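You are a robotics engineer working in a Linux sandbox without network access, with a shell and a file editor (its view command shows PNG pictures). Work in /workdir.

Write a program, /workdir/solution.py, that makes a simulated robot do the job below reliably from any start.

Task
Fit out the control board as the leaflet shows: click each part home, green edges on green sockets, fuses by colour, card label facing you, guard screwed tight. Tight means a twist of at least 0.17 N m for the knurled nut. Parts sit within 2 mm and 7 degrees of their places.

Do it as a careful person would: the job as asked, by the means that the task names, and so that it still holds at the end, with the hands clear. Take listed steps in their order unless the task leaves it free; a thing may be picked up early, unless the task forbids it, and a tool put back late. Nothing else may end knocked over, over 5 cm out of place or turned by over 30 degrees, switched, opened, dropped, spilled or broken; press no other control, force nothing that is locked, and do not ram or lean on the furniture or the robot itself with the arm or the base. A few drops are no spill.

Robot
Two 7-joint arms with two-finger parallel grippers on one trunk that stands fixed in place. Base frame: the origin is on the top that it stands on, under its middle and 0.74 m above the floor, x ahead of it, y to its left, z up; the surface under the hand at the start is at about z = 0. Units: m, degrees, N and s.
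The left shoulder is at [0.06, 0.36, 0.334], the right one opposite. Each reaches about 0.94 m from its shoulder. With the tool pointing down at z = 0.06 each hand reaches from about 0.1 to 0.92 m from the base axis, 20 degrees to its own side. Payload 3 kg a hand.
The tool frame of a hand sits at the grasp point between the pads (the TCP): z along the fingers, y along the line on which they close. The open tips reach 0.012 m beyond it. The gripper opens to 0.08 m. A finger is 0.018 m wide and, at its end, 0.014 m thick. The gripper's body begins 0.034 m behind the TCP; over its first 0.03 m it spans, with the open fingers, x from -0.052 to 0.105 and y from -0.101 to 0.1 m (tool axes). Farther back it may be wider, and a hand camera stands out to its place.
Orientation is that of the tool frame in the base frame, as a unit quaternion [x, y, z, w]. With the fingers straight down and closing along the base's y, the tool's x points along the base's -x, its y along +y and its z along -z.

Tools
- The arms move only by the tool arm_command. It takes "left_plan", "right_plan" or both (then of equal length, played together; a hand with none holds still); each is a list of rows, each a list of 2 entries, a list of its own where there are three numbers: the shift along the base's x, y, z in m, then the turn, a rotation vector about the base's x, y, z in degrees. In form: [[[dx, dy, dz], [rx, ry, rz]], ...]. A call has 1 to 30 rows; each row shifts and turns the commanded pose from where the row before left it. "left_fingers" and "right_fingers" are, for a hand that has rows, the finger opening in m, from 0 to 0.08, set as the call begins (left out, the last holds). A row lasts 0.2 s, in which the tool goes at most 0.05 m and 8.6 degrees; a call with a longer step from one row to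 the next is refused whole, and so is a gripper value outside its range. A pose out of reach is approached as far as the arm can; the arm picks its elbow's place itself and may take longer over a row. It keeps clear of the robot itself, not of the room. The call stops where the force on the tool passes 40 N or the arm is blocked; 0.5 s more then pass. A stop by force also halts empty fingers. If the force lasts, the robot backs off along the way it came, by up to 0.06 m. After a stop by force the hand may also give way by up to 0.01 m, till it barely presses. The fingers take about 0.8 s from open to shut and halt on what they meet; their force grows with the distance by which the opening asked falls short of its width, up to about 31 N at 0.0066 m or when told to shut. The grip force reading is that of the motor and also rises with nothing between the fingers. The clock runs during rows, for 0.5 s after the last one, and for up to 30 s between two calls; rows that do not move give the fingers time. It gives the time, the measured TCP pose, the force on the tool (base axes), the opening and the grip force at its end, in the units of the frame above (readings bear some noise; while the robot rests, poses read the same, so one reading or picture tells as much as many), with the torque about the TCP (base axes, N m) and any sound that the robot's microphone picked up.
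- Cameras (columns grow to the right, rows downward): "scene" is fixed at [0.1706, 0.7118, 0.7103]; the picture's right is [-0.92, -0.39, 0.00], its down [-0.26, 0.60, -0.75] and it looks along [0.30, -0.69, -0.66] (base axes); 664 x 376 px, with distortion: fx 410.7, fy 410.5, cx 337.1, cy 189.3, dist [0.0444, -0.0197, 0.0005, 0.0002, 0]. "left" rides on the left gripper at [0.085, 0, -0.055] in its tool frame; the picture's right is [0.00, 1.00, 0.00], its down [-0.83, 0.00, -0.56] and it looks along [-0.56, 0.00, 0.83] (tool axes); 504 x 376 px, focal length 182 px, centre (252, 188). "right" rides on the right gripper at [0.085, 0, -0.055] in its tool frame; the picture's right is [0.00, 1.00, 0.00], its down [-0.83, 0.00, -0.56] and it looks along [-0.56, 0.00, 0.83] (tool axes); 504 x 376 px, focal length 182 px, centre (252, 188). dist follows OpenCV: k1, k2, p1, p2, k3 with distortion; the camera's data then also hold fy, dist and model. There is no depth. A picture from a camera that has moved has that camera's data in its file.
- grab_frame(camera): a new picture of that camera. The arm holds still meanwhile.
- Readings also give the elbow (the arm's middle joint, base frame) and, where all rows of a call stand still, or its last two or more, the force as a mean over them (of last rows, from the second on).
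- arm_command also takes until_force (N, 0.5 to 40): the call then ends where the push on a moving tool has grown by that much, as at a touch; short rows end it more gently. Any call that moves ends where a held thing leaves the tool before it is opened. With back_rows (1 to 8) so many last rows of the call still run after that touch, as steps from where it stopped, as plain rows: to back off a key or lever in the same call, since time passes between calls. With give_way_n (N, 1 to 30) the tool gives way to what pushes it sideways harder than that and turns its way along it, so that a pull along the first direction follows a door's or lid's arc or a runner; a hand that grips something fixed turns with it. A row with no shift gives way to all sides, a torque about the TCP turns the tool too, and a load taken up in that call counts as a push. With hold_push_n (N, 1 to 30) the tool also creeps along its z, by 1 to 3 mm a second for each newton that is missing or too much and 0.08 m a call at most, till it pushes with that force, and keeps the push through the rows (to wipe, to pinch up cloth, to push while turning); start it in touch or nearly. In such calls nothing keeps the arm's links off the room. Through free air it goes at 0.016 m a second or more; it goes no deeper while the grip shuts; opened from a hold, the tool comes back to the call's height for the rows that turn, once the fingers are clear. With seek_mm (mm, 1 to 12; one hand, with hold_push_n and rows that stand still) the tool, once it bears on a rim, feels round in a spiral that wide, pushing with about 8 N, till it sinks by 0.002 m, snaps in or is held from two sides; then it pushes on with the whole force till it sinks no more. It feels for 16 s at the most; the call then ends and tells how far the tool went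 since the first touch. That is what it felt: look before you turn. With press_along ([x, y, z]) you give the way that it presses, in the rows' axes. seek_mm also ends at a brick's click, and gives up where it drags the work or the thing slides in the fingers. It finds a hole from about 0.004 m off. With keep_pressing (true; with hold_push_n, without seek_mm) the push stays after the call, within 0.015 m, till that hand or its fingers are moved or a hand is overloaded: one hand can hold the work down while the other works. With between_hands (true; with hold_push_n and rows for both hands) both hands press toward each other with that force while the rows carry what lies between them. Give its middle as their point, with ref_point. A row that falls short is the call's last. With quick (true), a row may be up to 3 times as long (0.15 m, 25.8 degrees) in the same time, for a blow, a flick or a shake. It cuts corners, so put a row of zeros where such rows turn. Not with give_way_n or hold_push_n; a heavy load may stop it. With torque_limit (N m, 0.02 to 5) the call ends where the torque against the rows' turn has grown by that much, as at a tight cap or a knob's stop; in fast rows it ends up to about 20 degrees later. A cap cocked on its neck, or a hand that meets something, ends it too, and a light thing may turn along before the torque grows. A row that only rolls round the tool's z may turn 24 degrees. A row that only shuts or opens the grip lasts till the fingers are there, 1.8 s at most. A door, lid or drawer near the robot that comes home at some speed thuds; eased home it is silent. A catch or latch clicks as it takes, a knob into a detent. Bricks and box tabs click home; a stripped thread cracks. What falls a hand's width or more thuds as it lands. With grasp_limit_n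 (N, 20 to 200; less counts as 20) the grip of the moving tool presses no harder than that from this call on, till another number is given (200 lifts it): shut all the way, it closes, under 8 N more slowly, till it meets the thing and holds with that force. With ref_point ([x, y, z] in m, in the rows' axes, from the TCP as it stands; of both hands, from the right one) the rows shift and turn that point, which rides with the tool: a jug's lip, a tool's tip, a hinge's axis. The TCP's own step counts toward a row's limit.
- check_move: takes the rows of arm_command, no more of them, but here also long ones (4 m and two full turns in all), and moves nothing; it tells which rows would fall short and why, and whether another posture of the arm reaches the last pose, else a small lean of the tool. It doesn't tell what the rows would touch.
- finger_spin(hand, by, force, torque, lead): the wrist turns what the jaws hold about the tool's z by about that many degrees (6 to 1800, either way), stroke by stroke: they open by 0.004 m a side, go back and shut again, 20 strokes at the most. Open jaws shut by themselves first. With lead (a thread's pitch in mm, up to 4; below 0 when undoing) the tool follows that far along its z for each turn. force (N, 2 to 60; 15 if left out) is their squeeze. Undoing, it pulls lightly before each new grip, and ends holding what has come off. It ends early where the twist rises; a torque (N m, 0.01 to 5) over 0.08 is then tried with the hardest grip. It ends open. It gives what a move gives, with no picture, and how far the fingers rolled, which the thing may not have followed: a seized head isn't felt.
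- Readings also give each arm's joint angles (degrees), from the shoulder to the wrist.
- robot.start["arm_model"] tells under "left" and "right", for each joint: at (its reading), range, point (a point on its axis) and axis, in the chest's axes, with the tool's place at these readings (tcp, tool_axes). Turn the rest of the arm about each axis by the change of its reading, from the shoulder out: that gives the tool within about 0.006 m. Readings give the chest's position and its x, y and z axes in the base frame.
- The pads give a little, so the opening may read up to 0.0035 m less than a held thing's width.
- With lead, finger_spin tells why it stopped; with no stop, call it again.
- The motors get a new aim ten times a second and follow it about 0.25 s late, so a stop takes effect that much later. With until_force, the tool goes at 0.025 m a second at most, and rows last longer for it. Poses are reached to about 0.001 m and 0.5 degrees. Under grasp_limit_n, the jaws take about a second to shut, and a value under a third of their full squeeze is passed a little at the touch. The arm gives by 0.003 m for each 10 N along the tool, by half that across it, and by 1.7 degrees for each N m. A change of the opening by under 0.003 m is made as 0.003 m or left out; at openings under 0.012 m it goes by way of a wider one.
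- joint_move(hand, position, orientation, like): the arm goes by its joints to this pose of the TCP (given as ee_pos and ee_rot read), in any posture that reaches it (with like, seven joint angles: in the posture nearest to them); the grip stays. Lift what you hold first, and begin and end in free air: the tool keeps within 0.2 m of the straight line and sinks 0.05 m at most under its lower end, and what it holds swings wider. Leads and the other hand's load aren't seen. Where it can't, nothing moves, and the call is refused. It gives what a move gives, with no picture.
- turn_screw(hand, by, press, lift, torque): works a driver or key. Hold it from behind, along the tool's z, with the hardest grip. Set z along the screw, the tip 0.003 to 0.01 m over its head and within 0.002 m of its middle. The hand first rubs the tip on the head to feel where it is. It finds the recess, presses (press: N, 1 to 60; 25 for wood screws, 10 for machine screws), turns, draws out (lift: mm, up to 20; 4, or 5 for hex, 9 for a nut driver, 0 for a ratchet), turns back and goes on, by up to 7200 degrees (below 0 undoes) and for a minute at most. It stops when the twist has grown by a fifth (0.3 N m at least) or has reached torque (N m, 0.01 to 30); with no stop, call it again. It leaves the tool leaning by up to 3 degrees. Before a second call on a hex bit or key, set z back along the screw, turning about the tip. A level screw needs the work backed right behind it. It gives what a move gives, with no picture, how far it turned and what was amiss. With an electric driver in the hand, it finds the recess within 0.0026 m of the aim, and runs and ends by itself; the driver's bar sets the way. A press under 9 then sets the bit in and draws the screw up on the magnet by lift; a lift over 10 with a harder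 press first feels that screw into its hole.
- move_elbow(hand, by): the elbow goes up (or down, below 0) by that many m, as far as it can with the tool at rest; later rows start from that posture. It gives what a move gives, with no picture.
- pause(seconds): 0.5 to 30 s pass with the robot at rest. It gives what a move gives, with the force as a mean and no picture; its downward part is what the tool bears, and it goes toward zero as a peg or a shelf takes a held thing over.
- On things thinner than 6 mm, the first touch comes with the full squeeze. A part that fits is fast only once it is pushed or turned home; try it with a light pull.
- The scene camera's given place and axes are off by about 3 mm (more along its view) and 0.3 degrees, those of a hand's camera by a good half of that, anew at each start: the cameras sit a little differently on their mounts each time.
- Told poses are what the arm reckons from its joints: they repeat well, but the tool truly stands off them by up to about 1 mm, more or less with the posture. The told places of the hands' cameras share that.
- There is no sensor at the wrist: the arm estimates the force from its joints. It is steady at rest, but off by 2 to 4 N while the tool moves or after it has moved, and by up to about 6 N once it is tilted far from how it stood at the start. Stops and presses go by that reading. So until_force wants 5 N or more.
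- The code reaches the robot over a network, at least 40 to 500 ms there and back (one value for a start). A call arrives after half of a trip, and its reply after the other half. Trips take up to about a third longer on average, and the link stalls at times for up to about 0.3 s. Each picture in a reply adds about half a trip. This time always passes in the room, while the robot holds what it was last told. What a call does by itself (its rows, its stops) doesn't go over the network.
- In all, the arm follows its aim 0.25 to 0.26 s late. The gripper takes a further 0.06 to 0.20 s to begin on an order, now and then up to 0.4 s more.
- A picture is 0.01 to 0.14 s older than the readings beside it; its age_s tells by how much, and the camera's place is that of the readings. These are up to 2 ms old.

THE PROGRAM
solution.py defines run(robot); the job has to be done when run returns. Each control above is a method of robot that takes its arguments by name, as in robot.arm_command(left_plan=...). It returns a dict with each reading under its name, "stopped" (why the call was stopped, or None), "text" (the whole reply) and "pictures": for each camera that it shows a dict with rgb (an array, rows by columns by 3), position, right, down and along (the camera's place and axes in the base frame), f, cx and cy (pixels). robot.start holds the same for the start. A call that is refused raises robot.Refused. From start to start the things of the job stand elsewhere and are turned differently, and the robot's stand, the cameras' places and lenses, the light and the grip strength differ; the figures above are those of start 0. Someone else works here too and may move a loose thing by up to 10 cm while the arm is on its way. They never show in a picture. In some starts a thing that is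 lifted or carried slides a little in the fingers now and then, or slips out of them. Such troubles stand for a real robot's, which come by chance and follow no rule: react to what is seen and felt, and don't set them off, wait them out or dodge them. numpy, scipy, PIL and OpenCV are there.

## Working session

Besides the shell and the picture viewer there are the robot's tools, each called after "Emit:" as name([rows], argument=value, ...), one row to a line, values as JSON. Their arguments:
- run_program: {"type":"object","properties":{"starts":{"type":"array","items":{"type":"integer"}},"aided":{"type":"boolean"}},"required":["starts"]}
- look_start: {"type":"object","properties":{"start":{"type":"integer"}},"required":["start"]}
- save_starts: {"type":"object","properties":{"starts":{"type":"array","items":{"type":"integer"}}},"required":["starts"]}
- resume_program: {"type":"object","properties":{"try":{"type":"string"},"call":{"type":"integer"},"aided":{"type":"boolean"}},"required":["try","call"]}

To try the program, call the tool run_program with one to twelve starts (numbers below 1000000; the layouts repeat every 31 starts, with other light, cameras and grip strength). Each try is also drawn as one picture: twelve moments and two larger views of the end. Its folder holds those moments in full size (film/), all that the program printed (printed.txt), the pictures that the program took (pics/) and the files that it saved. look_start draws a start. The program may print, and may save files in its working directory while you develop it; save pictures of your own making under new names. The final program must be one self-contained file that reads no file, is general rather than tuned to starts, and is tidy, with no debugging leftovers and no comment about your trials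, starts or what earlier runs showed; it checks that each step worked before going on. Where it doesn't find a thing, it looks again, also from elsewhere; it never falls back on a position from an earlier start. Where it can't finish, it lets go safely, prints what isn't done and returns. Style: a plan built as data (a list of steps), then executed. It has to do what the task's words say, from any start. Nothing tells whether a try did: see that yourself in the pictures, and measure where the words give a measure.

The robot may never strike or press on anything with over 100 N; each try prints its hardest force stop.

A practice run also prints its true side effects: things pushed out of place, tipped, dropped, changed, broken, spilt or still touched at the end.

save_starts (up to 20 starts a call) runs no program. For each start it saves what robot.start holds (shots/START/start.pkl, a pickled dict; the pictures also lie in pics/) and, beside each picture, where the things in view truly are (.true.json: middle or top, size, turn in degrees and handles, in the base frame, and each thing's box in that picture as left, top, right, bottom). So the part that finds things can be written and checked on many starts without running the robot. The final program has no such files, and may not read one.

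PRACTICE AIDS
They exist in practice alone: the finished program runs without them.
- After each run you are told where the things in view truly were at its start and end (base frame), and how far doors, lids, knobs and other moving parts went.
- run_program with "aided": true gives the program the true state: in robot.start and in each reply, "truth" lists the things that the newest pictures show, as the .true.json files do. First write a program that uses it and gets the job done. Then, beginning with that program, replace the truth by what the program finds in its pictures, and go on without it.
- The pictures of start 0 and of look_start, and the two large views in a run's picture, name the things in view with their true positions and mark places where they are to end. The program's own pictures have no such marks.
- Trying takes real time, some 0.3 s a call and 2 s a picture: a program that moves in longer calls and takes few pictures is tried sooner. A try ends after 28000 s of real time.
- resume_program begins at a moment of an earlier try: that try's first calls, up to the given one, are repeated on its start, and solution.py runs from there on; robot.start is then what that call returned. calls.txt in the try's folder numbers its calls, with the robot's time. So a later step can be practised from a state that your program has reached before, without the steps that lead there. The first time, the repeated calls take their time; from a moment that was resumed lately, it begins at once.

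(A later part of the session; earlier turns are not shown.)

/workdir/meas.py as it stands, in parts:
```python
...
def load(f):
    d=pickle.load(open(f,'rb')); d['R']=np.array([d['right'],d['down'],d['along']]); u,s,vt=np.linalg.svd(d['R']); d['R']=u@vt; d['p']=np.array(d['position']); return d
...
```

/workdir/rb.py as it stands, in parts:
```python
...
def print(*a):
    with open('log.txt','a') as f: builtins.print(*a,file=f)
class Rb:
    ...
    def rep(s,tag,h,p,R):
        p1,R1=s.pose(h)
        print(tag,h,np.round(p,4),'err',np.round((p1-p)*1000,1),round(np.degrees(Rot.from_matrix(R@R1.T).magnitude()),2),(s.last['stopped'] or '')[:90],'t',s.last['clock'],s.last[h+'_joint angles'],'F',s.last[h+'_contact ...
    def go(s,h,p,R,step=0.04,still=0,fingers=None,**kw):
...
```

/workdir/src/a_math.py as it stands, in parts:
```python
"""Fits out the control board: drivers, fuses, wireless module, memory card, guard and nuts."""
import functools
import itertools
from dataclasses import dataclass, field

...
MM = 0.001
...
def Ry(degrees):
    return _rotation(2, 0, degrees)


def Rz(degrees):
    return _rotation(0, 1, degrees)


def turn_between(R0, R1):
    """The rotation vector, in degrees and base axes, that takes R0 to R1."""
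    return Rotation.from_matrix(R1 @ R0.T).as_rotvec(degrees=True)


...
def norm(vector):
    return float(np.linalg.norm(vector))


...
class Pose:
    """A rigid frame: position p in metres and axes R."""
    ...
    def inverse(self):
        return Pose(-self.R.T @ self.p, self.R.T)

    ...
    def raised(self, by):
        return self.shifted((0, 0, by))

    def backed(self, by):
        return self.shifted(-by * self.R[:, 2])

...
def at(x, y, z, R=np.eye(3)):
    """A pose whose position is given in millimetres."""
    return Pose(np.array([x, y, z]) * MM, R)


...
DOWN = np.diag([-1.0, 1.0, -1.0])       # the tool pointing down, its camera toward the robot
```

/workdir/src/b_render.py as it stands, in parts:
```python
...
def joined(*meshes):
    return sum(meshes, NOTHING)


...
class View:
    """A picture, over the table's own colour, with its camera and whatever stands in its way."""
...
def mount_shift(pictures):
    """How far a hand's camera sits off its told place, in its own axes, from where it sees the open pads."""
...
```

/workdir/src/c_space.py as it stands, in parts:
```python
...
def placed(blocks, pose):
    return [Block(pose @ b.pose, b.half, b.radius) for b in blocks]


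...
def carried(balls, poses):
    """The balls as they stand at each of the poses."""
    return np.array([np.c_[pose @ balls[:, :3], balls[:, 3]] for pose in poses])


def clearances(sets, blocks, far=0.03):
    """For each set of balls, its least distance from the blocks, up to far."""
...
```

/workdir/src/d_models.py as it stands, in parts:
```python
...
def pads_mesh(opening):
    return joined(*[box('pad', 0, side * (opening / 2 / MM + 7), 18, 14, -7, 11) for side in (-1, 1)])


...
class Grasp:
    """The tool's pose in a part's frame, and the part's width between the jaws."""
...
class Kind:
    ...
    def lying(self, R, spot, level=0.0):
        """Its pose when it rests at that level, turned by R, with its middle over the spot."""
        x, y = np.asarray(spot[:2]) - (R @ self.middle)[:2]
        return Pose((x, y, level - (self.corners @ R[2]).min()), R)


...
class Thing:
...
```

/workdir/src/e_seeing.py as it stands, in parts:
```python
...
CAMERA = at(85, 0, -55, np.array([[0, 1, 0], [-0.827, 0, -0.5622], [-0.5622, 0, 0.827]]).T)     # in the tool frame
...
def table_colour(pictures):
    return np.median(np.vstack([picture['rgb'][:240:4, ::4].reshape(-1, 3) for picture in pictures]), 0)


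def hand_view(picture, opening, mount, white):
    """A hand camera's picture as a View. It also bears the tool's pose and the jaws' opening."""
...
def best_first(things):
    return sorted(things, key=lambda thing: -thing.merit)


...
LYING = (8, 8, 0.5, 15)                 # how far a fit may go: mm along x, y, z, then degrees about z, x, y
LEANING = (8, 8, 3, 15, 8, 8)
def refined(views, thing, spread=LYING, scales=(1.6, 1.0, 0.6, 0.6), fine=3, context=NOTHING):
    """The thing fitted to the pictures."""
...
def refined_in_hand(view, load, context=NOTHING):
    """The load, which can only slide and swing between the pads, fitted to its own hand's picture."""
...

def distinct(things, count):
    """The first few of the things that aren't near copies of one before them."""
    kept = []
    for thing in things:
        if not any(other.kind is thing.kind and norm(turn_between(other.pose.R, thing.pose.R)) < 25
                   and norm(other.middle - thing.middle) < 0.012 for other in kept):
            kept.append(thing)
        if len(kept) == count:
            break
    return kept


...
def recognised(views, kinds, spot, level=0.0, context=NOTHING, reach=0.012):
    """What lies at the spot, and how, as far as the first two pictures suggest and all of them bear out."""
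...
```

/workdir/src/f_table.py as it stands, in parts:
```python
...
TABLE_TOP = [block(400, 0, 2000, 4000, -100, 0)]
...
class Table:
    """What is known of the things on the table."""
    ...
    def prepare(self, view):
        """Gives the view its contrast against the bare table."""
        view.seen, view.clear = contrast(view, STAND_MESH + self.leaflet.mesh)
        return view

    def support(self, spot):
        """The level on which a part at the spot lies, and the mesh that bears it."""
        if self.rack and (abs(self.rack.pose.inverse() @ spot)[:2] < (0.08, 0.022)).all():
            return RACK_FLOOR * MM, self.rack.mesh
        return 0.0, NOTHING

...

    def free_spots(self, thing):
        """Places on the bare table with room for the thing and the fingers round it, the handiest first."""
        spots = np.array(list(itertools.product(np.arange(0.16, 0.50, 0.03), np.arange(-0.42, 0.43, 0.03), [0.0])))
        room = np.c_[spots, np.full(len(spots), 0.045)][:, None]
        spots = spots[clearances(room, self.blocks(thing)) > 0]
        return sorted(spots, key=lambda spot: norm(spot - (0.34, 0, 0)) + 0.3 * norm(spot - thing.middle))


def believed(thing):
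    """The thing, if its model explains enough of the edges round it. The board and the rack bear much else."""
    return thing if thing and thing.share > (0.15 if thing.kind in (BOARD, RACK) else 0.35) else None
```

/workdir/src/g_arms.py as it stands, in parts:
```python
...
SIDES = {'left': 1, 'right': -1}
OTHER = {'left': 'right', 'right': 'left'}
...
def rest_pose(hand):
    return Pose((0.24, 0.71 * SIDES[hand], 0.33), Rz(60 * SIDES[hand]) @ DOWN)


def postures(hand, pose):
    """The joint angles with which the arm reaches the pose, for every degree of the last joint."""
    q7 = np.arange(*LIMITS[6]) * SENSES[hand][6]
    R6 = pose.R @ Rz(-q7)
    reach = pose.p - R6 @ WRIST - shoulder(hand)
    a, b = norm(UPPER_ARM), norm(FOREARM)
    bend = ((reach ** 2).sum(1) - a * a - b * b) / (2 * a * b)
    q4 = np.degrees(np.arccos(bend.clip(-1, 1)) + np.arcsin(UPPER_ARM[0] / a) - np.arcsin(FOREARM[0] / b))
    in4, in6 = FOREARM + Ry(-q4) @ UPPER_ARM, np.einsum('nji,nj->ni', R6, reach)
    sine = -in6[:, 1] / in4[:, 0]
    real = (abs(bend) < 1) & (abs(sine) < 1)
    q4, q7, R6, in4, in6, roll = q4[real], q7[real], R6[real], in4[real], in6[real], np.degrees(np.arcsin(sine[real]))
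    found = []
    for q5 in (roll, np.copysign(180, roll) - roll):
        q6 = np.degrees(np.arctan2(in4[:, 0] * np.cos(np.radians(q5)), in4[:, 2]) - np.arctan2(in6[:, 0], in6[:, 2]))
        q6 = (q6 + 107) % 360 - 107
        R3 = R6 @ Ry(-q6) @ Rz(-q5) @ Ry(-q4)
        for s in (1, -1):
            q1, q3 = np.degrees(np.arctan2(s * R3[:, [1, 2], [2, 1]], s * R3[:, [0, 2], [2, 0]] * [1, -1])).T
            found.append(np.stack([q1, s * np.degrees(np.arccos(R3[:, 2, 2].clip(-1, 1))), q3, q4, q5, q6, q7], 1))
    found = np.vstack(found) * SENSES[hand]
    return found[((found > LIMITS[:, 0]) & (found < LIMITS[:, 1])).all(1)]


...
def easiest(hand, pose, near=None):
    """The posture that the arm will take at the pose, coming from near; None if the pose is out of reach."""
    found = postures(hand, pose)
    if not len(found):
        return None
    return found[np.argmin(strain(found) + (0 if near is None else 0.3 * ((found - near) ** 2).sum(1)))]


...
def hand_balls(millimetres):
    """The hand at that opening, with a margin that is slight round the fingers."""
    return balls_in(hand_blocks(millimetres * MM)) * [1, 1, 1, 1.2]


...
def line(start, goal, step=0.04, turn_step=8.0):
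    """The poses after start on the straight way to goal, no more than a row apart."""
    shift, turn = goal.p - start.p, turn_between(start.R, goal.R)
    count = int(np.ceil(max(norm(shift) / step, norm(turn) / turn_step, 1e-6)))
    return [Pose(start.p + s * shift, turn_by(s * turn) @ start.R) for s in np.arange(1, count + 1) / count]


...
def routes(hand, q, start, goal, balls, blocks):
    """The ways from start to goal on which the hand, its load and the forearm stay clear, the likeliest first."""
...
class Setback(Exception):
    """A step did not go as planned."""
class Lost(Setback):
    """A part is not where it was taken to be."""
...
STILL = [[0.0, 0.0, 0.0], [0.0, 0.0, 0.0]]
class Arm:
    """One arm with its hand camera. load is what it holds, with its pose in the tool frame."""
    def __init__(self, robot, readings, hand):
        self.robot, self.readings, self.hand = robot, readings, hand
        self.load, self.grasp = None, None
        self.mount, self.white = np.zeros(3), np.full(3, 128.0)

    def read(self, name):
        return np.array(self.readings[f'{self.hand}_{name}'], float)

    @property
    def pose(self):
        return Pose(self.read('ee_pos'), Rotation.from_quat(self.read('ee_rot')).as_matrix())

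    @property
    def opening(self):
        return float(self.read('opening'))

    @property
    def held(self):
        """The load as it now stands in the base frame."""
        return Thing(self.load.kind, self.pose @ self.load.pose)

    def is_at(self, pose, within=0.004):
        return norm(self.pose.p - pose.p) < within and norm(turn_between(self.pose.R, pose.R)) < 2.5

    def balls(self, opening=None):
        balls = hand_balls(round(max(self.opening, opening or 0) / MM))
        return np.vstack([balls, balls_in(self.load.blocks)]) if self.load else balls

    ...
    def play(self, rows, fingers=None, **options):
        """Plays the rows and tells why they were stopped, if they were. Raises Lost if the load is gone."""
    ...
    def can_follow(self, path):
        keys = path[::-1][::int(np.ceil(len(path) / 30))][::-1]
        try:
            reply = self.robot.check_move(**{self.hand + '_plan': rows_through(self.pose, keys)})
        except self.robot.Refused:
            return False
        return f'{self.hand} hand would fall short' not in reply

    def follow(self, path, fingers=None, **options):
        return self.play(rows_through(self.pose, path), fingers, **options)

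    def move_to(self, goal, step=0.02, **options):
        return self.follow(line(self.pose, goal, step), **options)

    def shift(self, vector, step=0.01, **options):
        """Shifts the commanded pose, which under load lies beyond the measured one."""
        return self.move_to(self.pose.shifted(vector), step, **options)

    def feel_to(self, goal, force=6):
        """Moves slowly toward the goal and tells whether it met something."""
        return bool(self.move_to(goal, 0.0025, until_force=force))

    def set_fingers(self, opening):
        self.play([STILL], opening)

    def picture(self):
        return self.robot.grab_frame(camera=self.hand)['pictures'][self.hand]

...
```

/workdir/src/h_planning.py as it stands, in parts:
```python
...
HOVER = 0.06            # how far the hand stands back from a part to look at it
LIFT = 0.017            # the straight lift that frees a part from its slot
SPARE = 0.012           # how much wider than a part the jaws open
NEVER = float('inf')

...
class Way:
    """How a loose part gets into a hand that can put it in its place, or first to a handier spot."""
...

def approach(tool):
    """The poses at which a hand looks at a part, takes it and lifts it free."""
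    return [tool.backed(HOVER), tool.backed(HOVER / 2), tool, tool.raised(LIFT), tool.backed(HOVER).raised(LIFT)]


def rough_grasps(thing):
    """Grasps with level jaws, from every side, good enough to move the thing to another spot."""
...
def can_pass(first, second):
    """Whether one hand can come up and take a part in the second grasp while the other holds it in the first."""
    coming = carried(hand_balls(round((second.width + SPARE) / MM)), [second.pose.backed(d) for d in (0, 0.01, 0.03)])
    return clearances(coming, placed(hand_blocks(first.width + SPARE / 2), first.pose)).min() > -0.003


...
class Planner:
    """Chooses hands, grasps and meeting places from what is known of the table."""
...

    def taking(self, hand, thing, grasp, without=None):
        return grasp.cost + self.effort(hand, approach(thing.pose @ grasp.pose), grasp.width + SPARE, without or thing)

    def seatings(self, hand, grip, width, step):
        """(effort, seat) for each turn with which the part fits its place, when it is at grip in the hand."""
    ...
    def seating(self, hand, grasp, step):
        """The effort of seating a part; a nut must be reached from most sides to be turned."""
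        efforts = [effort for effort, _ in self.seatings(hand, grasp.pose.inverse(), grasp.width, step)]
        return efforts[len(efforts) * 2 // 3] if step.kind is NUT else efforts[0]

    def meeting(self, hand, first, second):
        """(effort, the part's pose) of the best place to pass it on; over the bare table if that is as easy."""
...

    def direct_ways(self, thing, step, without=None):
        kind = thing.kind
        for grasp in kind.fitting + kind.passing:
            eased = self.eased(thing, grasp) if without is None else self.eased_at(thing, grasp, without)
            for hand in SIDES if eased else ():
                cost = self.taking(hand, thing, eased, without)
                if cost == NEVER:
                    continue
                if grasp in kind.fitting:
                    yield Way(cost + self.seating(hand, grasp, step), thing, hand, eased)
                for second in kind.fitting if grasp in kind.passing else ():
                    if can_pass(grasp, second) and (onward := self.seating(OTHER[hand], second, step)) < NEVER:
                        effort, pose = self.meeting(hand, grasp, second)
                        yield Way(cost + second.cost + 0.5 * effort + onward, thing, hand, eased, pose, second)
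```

```bash
cd /workdir && python - <<'E'
s=open('src/h_planning.py').read()
a=s.index("    def direct_ways")
s=s[:a]+'''    def direct_ways(self, thing, step):
        """The ways in which one hand takes the thing and seats it, or passes it to the other hand for that."""
        kind = thing.kind
        for grasp in kind.fitting + kind.passing:
            eased = self.eased(thing, grasp)
            for hand in SIDES if eased else ():
                cost = self.taking(hand, thing, eased)
                if cost < NEVER and grasp in kind.fitting:
                    yield Way(cost + self.seating(hand, grasp, step), thing, hand, eased)
                for second in kind.fitting if cost < NEVER and grasp in kind.passing else ():
                    if can_pass(grasp, second) and (onward := self.seating(OTHER[hand], second, step)) < NEVER:
                        effort, pose = self.meeting(hand, grasp, second)
                        yield Way(cost + second.cost + 0.5 * effort + onward, thing, hand, eased, pose, second)

    def free_poses(self, thing, count):
        """Poses on the bare table that differ from the thing's own by a turn about the vertical."""
        return [thing.kind.lying(Rz(yaw) @ thing.pose.R, spot)
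                for spot in self.table.free_spots(thing.middle, count) for yaw in range(0, 360, 30)]

    def putting(self, hand, pose, grasp):
        return self.effort(hand, approach((pose @ grasp.pose).raised(0.004)), grasp.width + SPARE)

    def detours(self, thing, step):
        """The ways in which a hand moves the thing to a spot from which there is a direct way."""
        eased = list(filter(None, (self.eased(thing, grasp) for grasp in rough_grasps(thing))))
        first = [way for hand in SIDES
                 for way in cheapest([Way(self.taking(hand, thing, grasp), thing, hand, grasp) for grasp in eased], 3)]
        moves = [Way(way.cost + self.putting(way.hand, pose, way.grasp), thing, way.hand, way.grasp, aside=pose)
                 for pose in self.free_poses(thing, 8) for way in first]
        onward = {}
        for way in cheapest(moves, 150):
            key = tuple(way.aside.p) if thing.kind is NUT else way.aside
            if key not in onward:
                onward[key] = min((w.cost for w in self.direct_ways(Thing(thing.kind, way.aside), step)), default=NEVER)
            yield replace(way, cost=way.cost + onward[key] + 150)

    def best_way(self, step):
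        """The easiest way to get one of the loose parts of the step's kind to its place, or None."""
        things = [thing for thing in self.table.loose if thing.kind is step.kind]
        ways = cheapest([way for thing in things for way in self.direct_ways(thing, step)], 1)
        if step.kind is not CARD and (not ways or ways[0].cost > AWKWARD):
            for thing in [way.thing for way in ways] or things:
                ways += cheapest(self.detours(thing, step), 1)
        return next(iter(cheapest(ways, 1)), None)

    def bar(self, hand, pose):
        self.barred.append((hand, pose))
        self.known.clear()
'''
s=s.replace('''    def taking(self, hand, thing, grasp, without=None):
        return grasp.cost + self.effort(hand, approach(thing.pose @ grasp.pose), grasp.width + SPARE, without or thing)''','''    def taking(self, hand, thing, grasp):
        return grasp.cost + self.effort(hand, approach(thing.pose @ grasp.pose), grasp.width + SPARE, thing)''')
s=s.replace("NEVER = float('inf')","AWKWARD = 700           # the effort above which a part had better be moved to another spot first\nNEVER = float('inf')")
s=s.replace('''def approach(tool):''','''def cheapest(ways, count):
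    return sorted((way for way in ways if way.cost < NEVER), key=lambda way: way.cost)[:count]


def approach(tool):''')
open('src/h_planning.py','w').write(s)
s=open('src/a_math.py').read()
s=s.replace("import dataclass, field","import dataclass, field, replace")
open('src/a_math.py','w').write(s)
s=open('src/f_table.py').read()
a=s.index("    def free_spots"); b=s.index("def believed")
s=s[:a]+'''    def free_spots(self, origin, count):
        """Places on the bare table with room for a part and the fingers round it, the handiest first."""
        spots = np.array(list(itertools.product(np.arange(0.16, 0.50, 0.02), np.arange(-0.42, 0.43, 0.02), [0.0])))
        spots = spots[clearances(np.c_[spots, np.full(len(spots), 0.042)][:, None], self.blocks()) > 0]
        kept = []
        for spot in sorted(spots, key=lambda spot: norm(spot - (0.34, 0, 0)) + 0.3 * norm(spot - origin)):
            if len(kept) < count and all(norm(spot - other) > 0.07 for other in kept):
                kept.append(spot)
        return kept


'''+s[b:]
open('src/f_table.py','w').write(s)
E
cat > src/i_work.py <<'E'


# ---------------------------------------------------------------- the work

LOOKOUTS = [                    # camera places (x, y to the hand's own side, z), for a first and for a further look
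    [(0.40, 0.42, 0.38), (0.40, 0.15, 0.38), (0.26, 0.15, 0.27), (0.27, 0.42, 0.27)],
    [(0.44, 0.28, 0.39), (0.33, 0.28, 0.25), (0.33, 0.06, 0.25), (0.22, 0.20, 0.23)]]
LOOKING_DOWN = Ry(34.2) @ DOWN
TRIES = 6


class Fitter:
    """Carries out the steps with both arms."""

    def __init__(self, robot):
        readings = dict(robot.start)
        self.arms = {hand: Arm(robot, readings, hand) for hand in SIDES}
        self.table = Table()
        self.planner = Planner(self.table)
        self.looks = 0          # how many sets of lookouts the present knowledge comes from

    # getting about

    def travel(self, arm, goal, fingers=None, then=()):
        """Takes the hand through free air to the goal, provided that it can go on from there through the poses."""
        for attempt in range(2):
            blocks = self.table.blocks() + TABLE_TOP + self.arms[OTHER[arm.hand]].blocks()
            for path in routes(arm.hand, arm.read('joint angles'), arm.pose, goal, arm.balls(fingers), blocks)[:4]:
                if arm.can_follow(path + list(then)):
                    stopped = arm.follow(path, fingers)
                    if arm.is_at(goal):
                        return
                    if stopped:
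                        self.looks = 0
                        raise Setback(f'the {arm.hand} arm was stopped on its way')
                    break
            if attempt or not self.unwind(arm, goal):
                break
        self.planner.bar(arm.hand, goal)
        raise Setback(f'the {arm.hand} hand does not get to {np.round(goal.p, 2)}')

    def unwind(self, arm, goal):
        """Takes the arm, high above everything, into the easiest posture on its way to the goal."""
        high = Pose((0.36, 0.30 * SIDES[arm.hand], 0.40), goal.R)
        arm.move_to(arm.pose.raised(max(0.36 - arm.pose.p[2], 0)), 0.03)
        return arm.swing_to(high, easiest(arm.hand, high, easiest(arm.hand, goal)))

    def rest(self, arm):
        if not arm.is_at(rest_pose(arm.hand), 0.02):
            self.travel(arm, rest_pose(arm.hand))

    def clear_for(self, arm):
        self.rest(self.arms[OTHER[arm.hand]])

    # looking

    def survey(self, wanted):
        """Looks the table over from above; when called again at once, from further places too."""
        views = []
        self.looks = min(self.looks + 1, len(LOOKOUTS))
        for arm in sorted(self.arms.values(), key=lambda arm: arm.is_at(rest_pose(arm.hand), 0.02)):
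            pictures = []
            for x, y, z in itertools.chain(*LOOKOUTS[:self.looks]):
                self.travel(arm, Pose((x, y * SIDES[arm.hand], z) - LOOKING_DOWN @ CAMERA.p, LOOKING_DOWN), 0.08)
                pictures.append(arm.picture())
            arm.mount, arm.white = mount_shift(pictures), table_colour(pictures)
            views += [hand_view(picture, arm.opening, arm.mount, arm.white) for picture in pictures]
            self.rest(arm)
        self.table.survey(views, wanted)
        self.planner.known.clear()

    def look_again(self, arm, thing):
        """The loose thing as the hand's camera now shows it, at or near the place where it was."""
        view = self.table.prepare(arm.look())
        level, context = self.table.support(thing.middle)
        context += joined(*[other.mesh for other in self.table.loose + [self.table.board] if other is not thing])
        spread = LEANING if level and thing.kind is not CARD else LYING
        seen = best_first(refined([view], guess, spread, context=context) for guess in either_way(thing))[0]
        if seen.share < 0.5 and thing.kind in SMALL_KINDS:
            found = recognised([view], [thing.kind], thing.middle, level, context, 0.025)
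            seen = max(filter(None, (seen, found)), key=lambda fit: fit.amount)
        if not believed(seen):
            raise Lost(f'the {thing.kind.name} is no longer where it was')
        self.table.loose[self.table.loose.index(thing)] = seen
        return seen

    # taking, passing and putting down

    def fetch(self, step):
        """Gets a part of the step's kind into a hand that can seat it, and gives that arm."""
        for _ in range(5):
            way = self.planner.best_way(step)
            if not way:
                raise Lost(f'no {step.kind.name} is found within reach')
            arm = self.arms[way.hand]
            if not self.take(arm, way.thing, way.grasp):
                continue
            if way.aside:
                self.put_down(arm, way.aside)
            else:
                return self.pass_on(arm, way) if way.meeting else arm
        raise Setback(f'the {step.kind.name} does not come to hand')

    def take(self, arm, thing, grasp):
        """Takes the thing up, unless a closer look shows it lying otherwise than was thought."""
        hover, *onward = approach(thing.pose @ grasp.pose)
        self.clear_for(arm)
        self.travel(arm, hover, grasp.width + SPARE, onward)
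        seen = self.look_again(arm, thing)
        if norm(seen.middle - thing.middle) > 0.006 or norm(turn_between(seen.pose.R, thing.pose.R)) > 10:
            return False
        tool = seen.pose @ grasp.pose
        grasp = self.planner.eased(seen, grasp) or grasp
        tool = seen.pose @ grasp.pose
        arm.follow(line(arm.pose, tool.backed(0.04), 0.012) + line(tool.backed(0.04), tool.backed(0.025)))
        self.reach_in(arm, tool, seen)
        arm.set_fingers(0)
        if not grasp.width * 0.7 - MM < arm.opening < grasp.width + 4 * MM or arm.opening < 0.5 * MM:
            arm.set_fingers(grasp.width + SPARE)
            arm.move_to(tool.backed(HOVER))
            raise Lost(f'the {arm.hand} hand did not get hold of the {thing.kind.name}')
        self.table.loose.remove(seen)
        arm.hold(Thing(seen.kind, grasp.pose.inverse()), grasp, seen.pose.R)
        lifted = arm.pose.raised(LIFT)
        arm.follow(line(arm.pose, lifted, 0.005) + line(lifted, lifted.backed(HOVER), 0.015))
        return True

    def reach_in(self, arm, tool, thing):
        """Lowers the open fingers round the thing; where they must come close to its support, they feel for that."""
        tips = carried(hand_balls(round(arm.opening / MM)), [tool])
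        close = clearances(tips, self.table.blocks(thing) + TABLE_TOP)[0] < 1.2 * MM
        met = arm.feel_to(tool.raised(-0.003 * close))
        if met and arm.pose.p[2] - tool.p[2] > 0.003:
            arm.move_to(tool.backed(HOVER))
            raise Lost(f'the {arm.hand} hand met something on its way to the {thing.kind.name}')
        if close:
            arm.shift(Z * (0.7 * MM if met else 0.003))

    def put_down(self, arm, pose):
        """Sets the load down at the pose and draws the hand back."""
        tool = pose @ arm.load.pose.inverse()
        self.travel(arm, tool.backed(HOVER).raised(LIFT), then=[tool.raised(LIFT), tool])
        arm.move_to(tool.raised(0.010), 0.015)
        arm.feel_to(tool.raised(-0.004))
        self.table.loose.append(Thing(arm.load.kind, pose))
        arm.release(SPARE)
        arm.move_to(tool.backed(HOVER), 0.015)

    def pass_on(self, giver, way):
        """Holds the load out for the other hand to take, and gives that arm."""
        taker, second = self.arms[OTHER[giver.hand]], way.second
        offered = way.meeting @ way.grasp.pose
        self.travel(giver, offered, then=[offered.backed(HOVER)])
        self.inspect_load(giver)
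        tool = giver.held.pose @ second.pose
        self.travel(taker, tool.backed(0.045), second.width + SPARE, [tool])
        try:
            seen = self.look_at_offer(taker, giver)
            tool = Pose(seen.middle - giver.held.middle) @ tool
            taker.move_to(tool.backed(0.018), 0.012)
            if taker.feel_to(tool) and norm(taker.pose.p - tool.p) > 0.002:
                raise Setback('the hands met while passing a part')
            taker.set_fingers(0)
            if not max(second.width - 3 * MM, 0.5 * MM) < taker.opening < second.width + 2 * MM:
                taker.set_fingers(second.width + SPARE)
                raise Setback(f'the {taker.hand} hand did not get hold of the {seen.kind.name}')
        except Setback:
            taker.move_to(tool.backed(HOVER), 0.015)
            raise
        grip = second.pose.inverse() @ Pose(R=np.round(giver.held.pose.R.T @ seen.pose.R))
        taker.hold(Thing(seen.kind, grip), second, UPRIGHT)
        giver.release(SPARE)
        giver.move_to(giver.pose.backed(HOVER), 0.015)
        self.rest(giver)
        return taker

    def look_at_offer(self, taker, giver):
        """The part that the giver holds out, as the taker's camera shows it."""
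        view = taker.look()
        pads = pads_mesh(giver.opening).placed(giver.pose)
        return best_first(refined([view], guess, (2, 2, 2, 0.5), (2.0, 1.2, 0.8, 0.6), context=pads)
                          for guess in either_way(giver.held))[0]

    def inspect_load(self, arm, view=None, context=NOTHING):
        """Finds out how the load now sits between the pads."""
        seen = refined_in_hand(view or arm.look(), arm.load, context)
        if seen.share > 0.2:
            arm.load = seen

    # seating

    def aim(self, arm, step):
        """Hovers over the step's place, looks at it and at the load, and gives the tool's pose with the part home."""
        effort, seat = self.planner.seatings(arm.hand, arm.load.pose, arm.grasp.width, step)[0]
        if effort == NEVER:
            raise Setback(f'the {arm.hand} hand does not reach the place')
        home = self.table.board.pose @ seat @ arm.load.pose.inverse()
        self.travel(arm, home.raised(step.rim + 0.02), then=[home])
        view = arm.look()
        seated = joined(*[thing.mesh for thing in self.table.seated])
        hidden = View(view.image, view.p, view.R, view.f, view.centre, view.blocker + arm.held.mesh + seated)
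        board = refined([hidden], self.table.board, (3, 3, 1.5, 1), (1.6, 1.0, 0.6, 0.6), 2)
        self.inspect_load(arm, view, board.mesh + seated)
        return board.pose @ seat @ arm.load.pose.inverse()

    def lower(self, arm, home, step, beyond=0.002):
        """Lowers the load until it meets something, and tells how far it then is above home."""
        above = home.raised(step.rim + 0.004)
        arm.move_to(above, 0.008)
        if norm((arm.pose.p - above.p)[:2]) > 0.3 * MM:
            arm.move_to(above)
        arm.feel_to(Pose(arm.pose.p, arm.pose.R).raised(home.p[2] - beyond - arm.pose.p[2]))
        return arm.pose.p[2] - home.p[2]

    def leave(self, arm, step):
        """Lets go of the seated load and lifts the hand off."""
        self.table.seated.append(Thing(step.kind, arm.held.pose))
        arm.release(0.008)
        arm.shift(Z * 0.05, 0.015)

    def click_home(self, arm, step):
        for _ in range(3):
            home = self.aim(arm, step)
            if self.lower(arm, home, step) > step.rim - 0.002:
                arm.play([STILL] * 3, hold_push_n=12, seek_mm=3.5, press_along=[0, 0, -1])
            if arm.heard_click or self.press(arm, home):
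                return self.leave(arm, step)
            arm.shift(Z * 0.02, 0.005)
        raise Setback(f'the {step.kind.name} does not click home')

    def press(self, arm, home):
        """Presses harder and harder until the load clicks home, and then eases off."""
        free = arm.read('contact_force')[2]
        for _ in range(12):
            arm.play([[[0, 0, -0.002], STILL[1]], STILL])
            force, clicked = arm.read('contact_force')[2], arm.heard_click
            if clicked or force > 32 or arm.pose.p[2] < home.p[2] - 0.003:
                break
        arm.shift(Z * max(force - 3, 0) * 0.3 * MM, 0.005)
        return clicked

    def lay_on(self, arm, step):
        for _ in range(3):
            home = self.aim(arm, step)
            if self.lower(arm, home, step) > 0.004:
                arm.play([STILL] * 3, hold_push_n=8, seek_mm=3.5, press_along=[0, 0, -1])
            if arm.pose.p[2] - home.p[2] < 0.003:
                return self.leave(arm, step)
            arm.shift(Z * 0.02, 0.005)
        raise Setback(f'the {step.kind.name} does not go down over the posts')

    def screw_on(self, arm, step):
        raise NotImplementedError

    # the whole job

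    def recover(self):
        """Puts down whatever is held, and takes both hands out of the way."""
        for arm in sorted(self.arms.values(), key=lambda arm: bool(arm.load)):
            try:
                if arm.load:
                    self.put_down(arm, self.planner.spare_pose(arm))
                self.rest(arm)
            except Setback as setback:
                print(setback)
                self.looks = 0

    def carry_out(self, step, wanted):
        """Does one step, with fresh looks and further tries where it goes wrong, and tells whether it is done."""
        look = not self.looks
        for _ in range(TRIES):
            try:
                if look:
                    self.survey(wanted)
                step.action(self, self.fetch(step), step)
                return True
            except Setback as setback:
                print(f'{step.name}: {setback}')
                self.recover()
                look = isinstance(setback, Lost) or not self.looks
        return False


@dataclass
class Step:
    name: str
    kind: Kind
    seat: Pose          # the part's place in the board's frame
    rim: float          # how far above that it first meets the board
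    action: callable


ACROSS = Rz(-90)        # green edges toward the green sockets, and the card's label toward the robot
PLAN = [
    *[Step(f'driver {name}', DRIVER, at(0, y, 16.5, ACROSS), 5.7 * MM, Fitter.click_home)
      for name, y in zip(('E1', 'E0', 'Z', 'Y', 'X'), DRIVER_YS)],
    Step('blue fuse', BLUE_FUSE, at(FRONT_X, BLUE_Y, 16.6, ACROSS), 6.4 * MM, Fitter.click_home),
    Step('yellow fuse', YELLOW_FUSE, at(FRONT_X, YELLOW_Y, 16.6, ACROSS), 6.4 * MM, Fitter.click_home),
    Step('wireless module', MODULE, at(FRONT_X, MODULE_Y, 16.3, ACROSS), 5.9 * MM, Fitter.click_home),
    Step('memory card', CARD, at(FRONT_X, CARD_Y, 15.2, ACROSS), 12.4 * MM, Fitter.click_home),
    Step('guard', GUARD, at(0, 0, 46, ACROSS), 16 * MM, Fitter.lay_on),
    *[Step(f'{name} nut', NUT, at(0, y, 56), 6 * MM, Fitter.screw_on) for name, y in (('right', -POST_Y), ('left', POST_Y))]]


def run(robot):
    fitter = Fitter(robot)
    for arm in fitter.arms.values():
        arm.shift((-0.03, 0, max(0.34 - arm.pose.p[2], 0)), 0.03)
    for done, step in enumerate(PLAN):
        if not fitter.carry_out(step, [later.kind for later in PLAN[done:]]):
            print('Not done:', ', '.join(later.name for later in PLAN[done:]))
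            break
    fitter.recover()
E
python - <<'E'
s=open('/workdir/src/g_arms.py').read()
s=s.replace("        self.load, self.grasp = None, None\n","        self.load = self.grasp = self.restful = None\n")
s=s.replace('''    def picture(self):''','''    def hold(self, load, grasp, restful):
        """Notes what the hand now holds, and an attitude in which that can be put down."""
        self.load, self.grasp, self.restful = load, grasp, restful

    def release(self, by):
        self.load = None
        self.set_fingers(max(self.grasp.width + by, 0.014))

    def swing_to(self, pose, posture):
        """Goes by the joints, and tells whether it could."""
        quaternion = Rotation.from_matrix(pose.R).as_quat().tolist()
        like = {} if posture is None else {'like': posture.tolist()}
        try:
            self.readings.update(self.robot.joint_move(hand=self.hand, position=pose.p.tolist(), orientation=quaternion, **like))
        except self.robot.Refused:
            return False
        return True

    def picture(self):''')
s=s.replace('''    def is_at(self''','''    @property
    def heard_click(self):
        return any(line.startswith('heard') and ('snap' in line or 'click' in line) for line in self.readings['text'].split('\\n'))

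    def is_at(self''')
open('/workdir/src/g_arms.py','w').write(s)
s=open('/workdir/src/h_planning.py').read()
s=s.replace('''    def detours(self''','''    def spare_pose(self, arm):
        """Where the arm best puts down a load that it can't seat."""
        grasp = Grasp(arm.load.pose.inverse(), arm.grasp.width)
        poses = self.free_poses(Thing(arm.load.kind, Pose(arm.pose.p, arm.restful)), 8)
        return min(poses, key=lambda pose: self.putting(arm.hand, pose, grasp) + 300 * norm(pose.p - (0.34, 0, 0)))

    def detours(self''')
open('/workdir/src/h_planning.py','w').write(s)
s=open('/workdir/src/e_seeing.py').read()
s=s.replace('''def distinct(things''','''def either_way(thing):
    """The thing, and its mirror twin if only the colour of its edges tells them apart."""
    twin = Thing(thing.kind, thing.pose @ Pose(R=Rz(180)))
    return [thing, twin] if thing.kind in (DRIVER, MODULE) else [thing]


def distinct(things''')
open('/workdir/src/e_seeing.py','w').write(s)
E
sleep 420; cat tmp/o0 tmp/o1
```

```text
0 n12 clutter 58 board 0.51 rack 0.40 guard 0.81  card 0.71 gap 0.134 t 46
2 n12 clutter 15 board 0.57 rack 0.47 guard 0.80  card 0.79 gap 0.117 t 47
4 n12 clutter 66 board 0.62 rack 0.23 guard 0.76  card 0.53 gap 0.130 t 53
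6 n12 clutter 80 board 0.59 rack 0.36 guard 0.76  card 0.65 gap 0.107 t 60
8 n12 clutter 59 board 0.55 rack 0.41 guard 0.72  card 0.70 gap 0.200 t 50
10 n12 clutter 51 board 0.52 rack 0.32 guard 0.80  card 0.58 gap 0.164 t 44
12 n12 clutter 61 board 0.59 rack 0.49 guard 0.79  card 0.65 [stepper driver stepper driver [0.183, 0.4, 0.008] e2 tilt 105/105 0.75] gap 0.103 t 73
14 n12 clutter 74 board 0.68 rack 0.43 guard 0.78  card 0.78 gap 0.152 t 59
16 n12 clutter 44 board 0.58 rack 0.36 guard 0.78  card 0.81 gap 0.200 t 41
1 n12 clutter 74 board 0.67 rack 0.34 guard 0.72  card 0.86 gap 0.200 t 58
3 n12 clutter 45 board 0.56 rack 0.45 guard 0.69  card 0.82 gap 0.156 t 42
5 n12 clutter 15 board 0.51 rack 0.29 guard 0.81  card 0.82 gap 0.148 t 54
7 n12 clutter 75 board 0.60 rack 0.41 guard 0.77  card 0.65 gap 0.096 t 60
9 n12 clutter 53 board 0.57 rack 0.46 guard 0.77  card 0.78 gap 0.086 t 44
11 n12 clutter 47 board 0.59 rack 0.33 guard 0.59  card 0.71 gap 0.088 t 48
13 n12 clutter 75 board 0.54 rack 0.38 guard 0.72  card 0.74 gap 0.153 t 53
15 n12 clutter 17 board 0.54 rack 0.44 guard 0.76  card 0.76 gap 0.095 t 51
17 n12 clutter 48 board 0.61 rack 0.29 guard 0.81  card 0.79 gap 0.200 t 53
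19 n12 clutter 86 board 0.55 rack 0.24 guard 0.69  card 0.63 gap 0.058 t 61
```

```bash
cd /workdir; wc -l src/*; cat src/a_math.py src/c_space.py
```

```text
   88 src/a_math.py
  252 src/b_render.py
   47 src/c_space.py
  198 src/d_models.py
  217 src/e_seeing.py
  112 src/f_table.py
  255 src/g_arms.py
  200 src/h_planning.py
  313 src/i_work.py
 1682 total
"""Fits out the control board: drivers, fuses, wireless module, memory card, guard and nuts."""
import functools
import itertools
from dataclasses import dataclass, field, replace

import cv2
import numpy as np
from scipy.spatial.transform import Rotation

MM = 0.001


# ---------------------------------------------------------------- frames

def _rotation(i, j, degrees):
    a = np.radians(np.asarray(degrees, float))
    R = np.zeros(a.shape + (3, 3))
    R[..., 3 - i - j, 3 - i - j] = 1
    R[..., i, i] = R[..., j, j] = np.cos(a)
    R[..., j, i] = np.sin(a)
    R[..., i, j] = -np.sin(a)
    return R


def Rx(degrees):
    return _rotation(1, 2, degrees)


def Ry(degrees):
    return _rotation(2, 0, degrees)


def Rz(degrees):
    return _rotation(0, 1, degrees)


def turn_between(R0, R1):
    """The rotation vector, in degrees and base axes, that takes R0 to R1."""
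    return Rotation.from_matrix(R1 @ R0.T).as_rotvec(degrees=True)


def turn_by(vector):
    return Rotation.from_rotvec(vector, degrees=True).as_matrix()


def norm(vector):
    return float(np.linalg.norm(vector))


def unit(vector):
    return vector / (norm(vector) + 1e-12)


class Pose:
    """A rigid frame: position p in metres and axes R."""

    def __init__(self, p=(0, 0, 0), R=np.eye(3)):
        self.p = np.array(p, float)
        self.R = np.array(R, float)

    def __matmul__(self, other):
        if isinstance(other, Pose):
            return Pose(self.p + self.R @ other.p, self.R @ other.R)
        return np.asarray(other) @ self.R.T + self.p

    def inverse(self):
        return Pose(-self.R.T @ self.p, self.R.T)

    def shifted(self, shift):
        return Pose(self.p + shift, self.R)

    def raised(self, by):
        return self.shifted((0, 0, by))

    def backed(self, by):
        return self.shifted(-by * self.R[:, 2])

    def turned(self, R):
        return Pose(self.p, R @ self.R)


def at(x, y, z, R=np.eye(3)):
    """A pose whose position is given in millimetres."""
    return Pose(np.array([x, y, z]) * MM, R)


X, Y, Z = UPRIGHT = np.eye(3)
DOWN = np.diag([-1.0, 1.0, -1.0])       # the tool pointing down, its camera toward the robot


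# ---------------------------------------------------------------- clearances

@dataclass
class Block:
    """A box, swollen round its z by radius: one without length and breadth is a cylinder."""
    pose: Pose
    half: np.ndarray
    radius: float = 0.0


def block(x, y, long_x, long_y, z0, z1, radius=0):
    return Block(at(x, y, (z0 + z1) / 2), np.array([long_x, long_y, z1 - z0]) * MM / 2, radius * MM)


def placed(blocks, pose):
    return [Block(pose @ b.pose, b.half, b.radius) for b in blocks]


def balls_in(blocks):
    """Balls (x, y, z, radius) that fill the blocks."""
    balls = []
    for b in blocks:
        radius = np.clip(b.half.min() / 2, min(b.half.min(), 2.5 * MM), 16 * MM)
        lines = [np.linspace(-h, h, 1 + int(np.ceil(2 * h / max(1.5 * radius, 5 * MM)))) for h in b.half - radius]
        balls += [[*(b.pose @ np.array(point)), radius] for point in itertools.product(*lines)]
    return np.array(balls)


def carried(balls, poses):
    """The balls as they stand at each of the poses."""
    return np.array([np.c_[pose @ balls[:, :3], balls[:, 3]] for pose in poses])


def clearances(sets, blocks, far=0.03):
    """For each set of balls, its least distance from the blocks, up to far."""
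    gaps = np.full(len(sets), far)
    low, high = (sets[..., :3] - sets[..., 3:]).min(1) - far, (sets[..., :3] + sets[..., 3:]).max(1) + far
    for b in blocks:
        reach = abs(b.pose.R) @ b.half + b.radius
        near = ((b.pose.p + reach > low) & (b.pose.p - reach < high)).all(1)
        if near.any():
            beyond = np.maximum(abs((sets[near, :, :3] - b.pose.p) @ b.pose.R) - b.half, 0)
            aside = np.maximum(np.hypot(beyond[..., 0], beyond[..., 1]) - b.radius, 0)
            gaps[near] = np.minimum(gaps[near], (np.hypot(aside, beyond[..., 2]) - sets[near, :, 3]).min(1))
    return gaps
```

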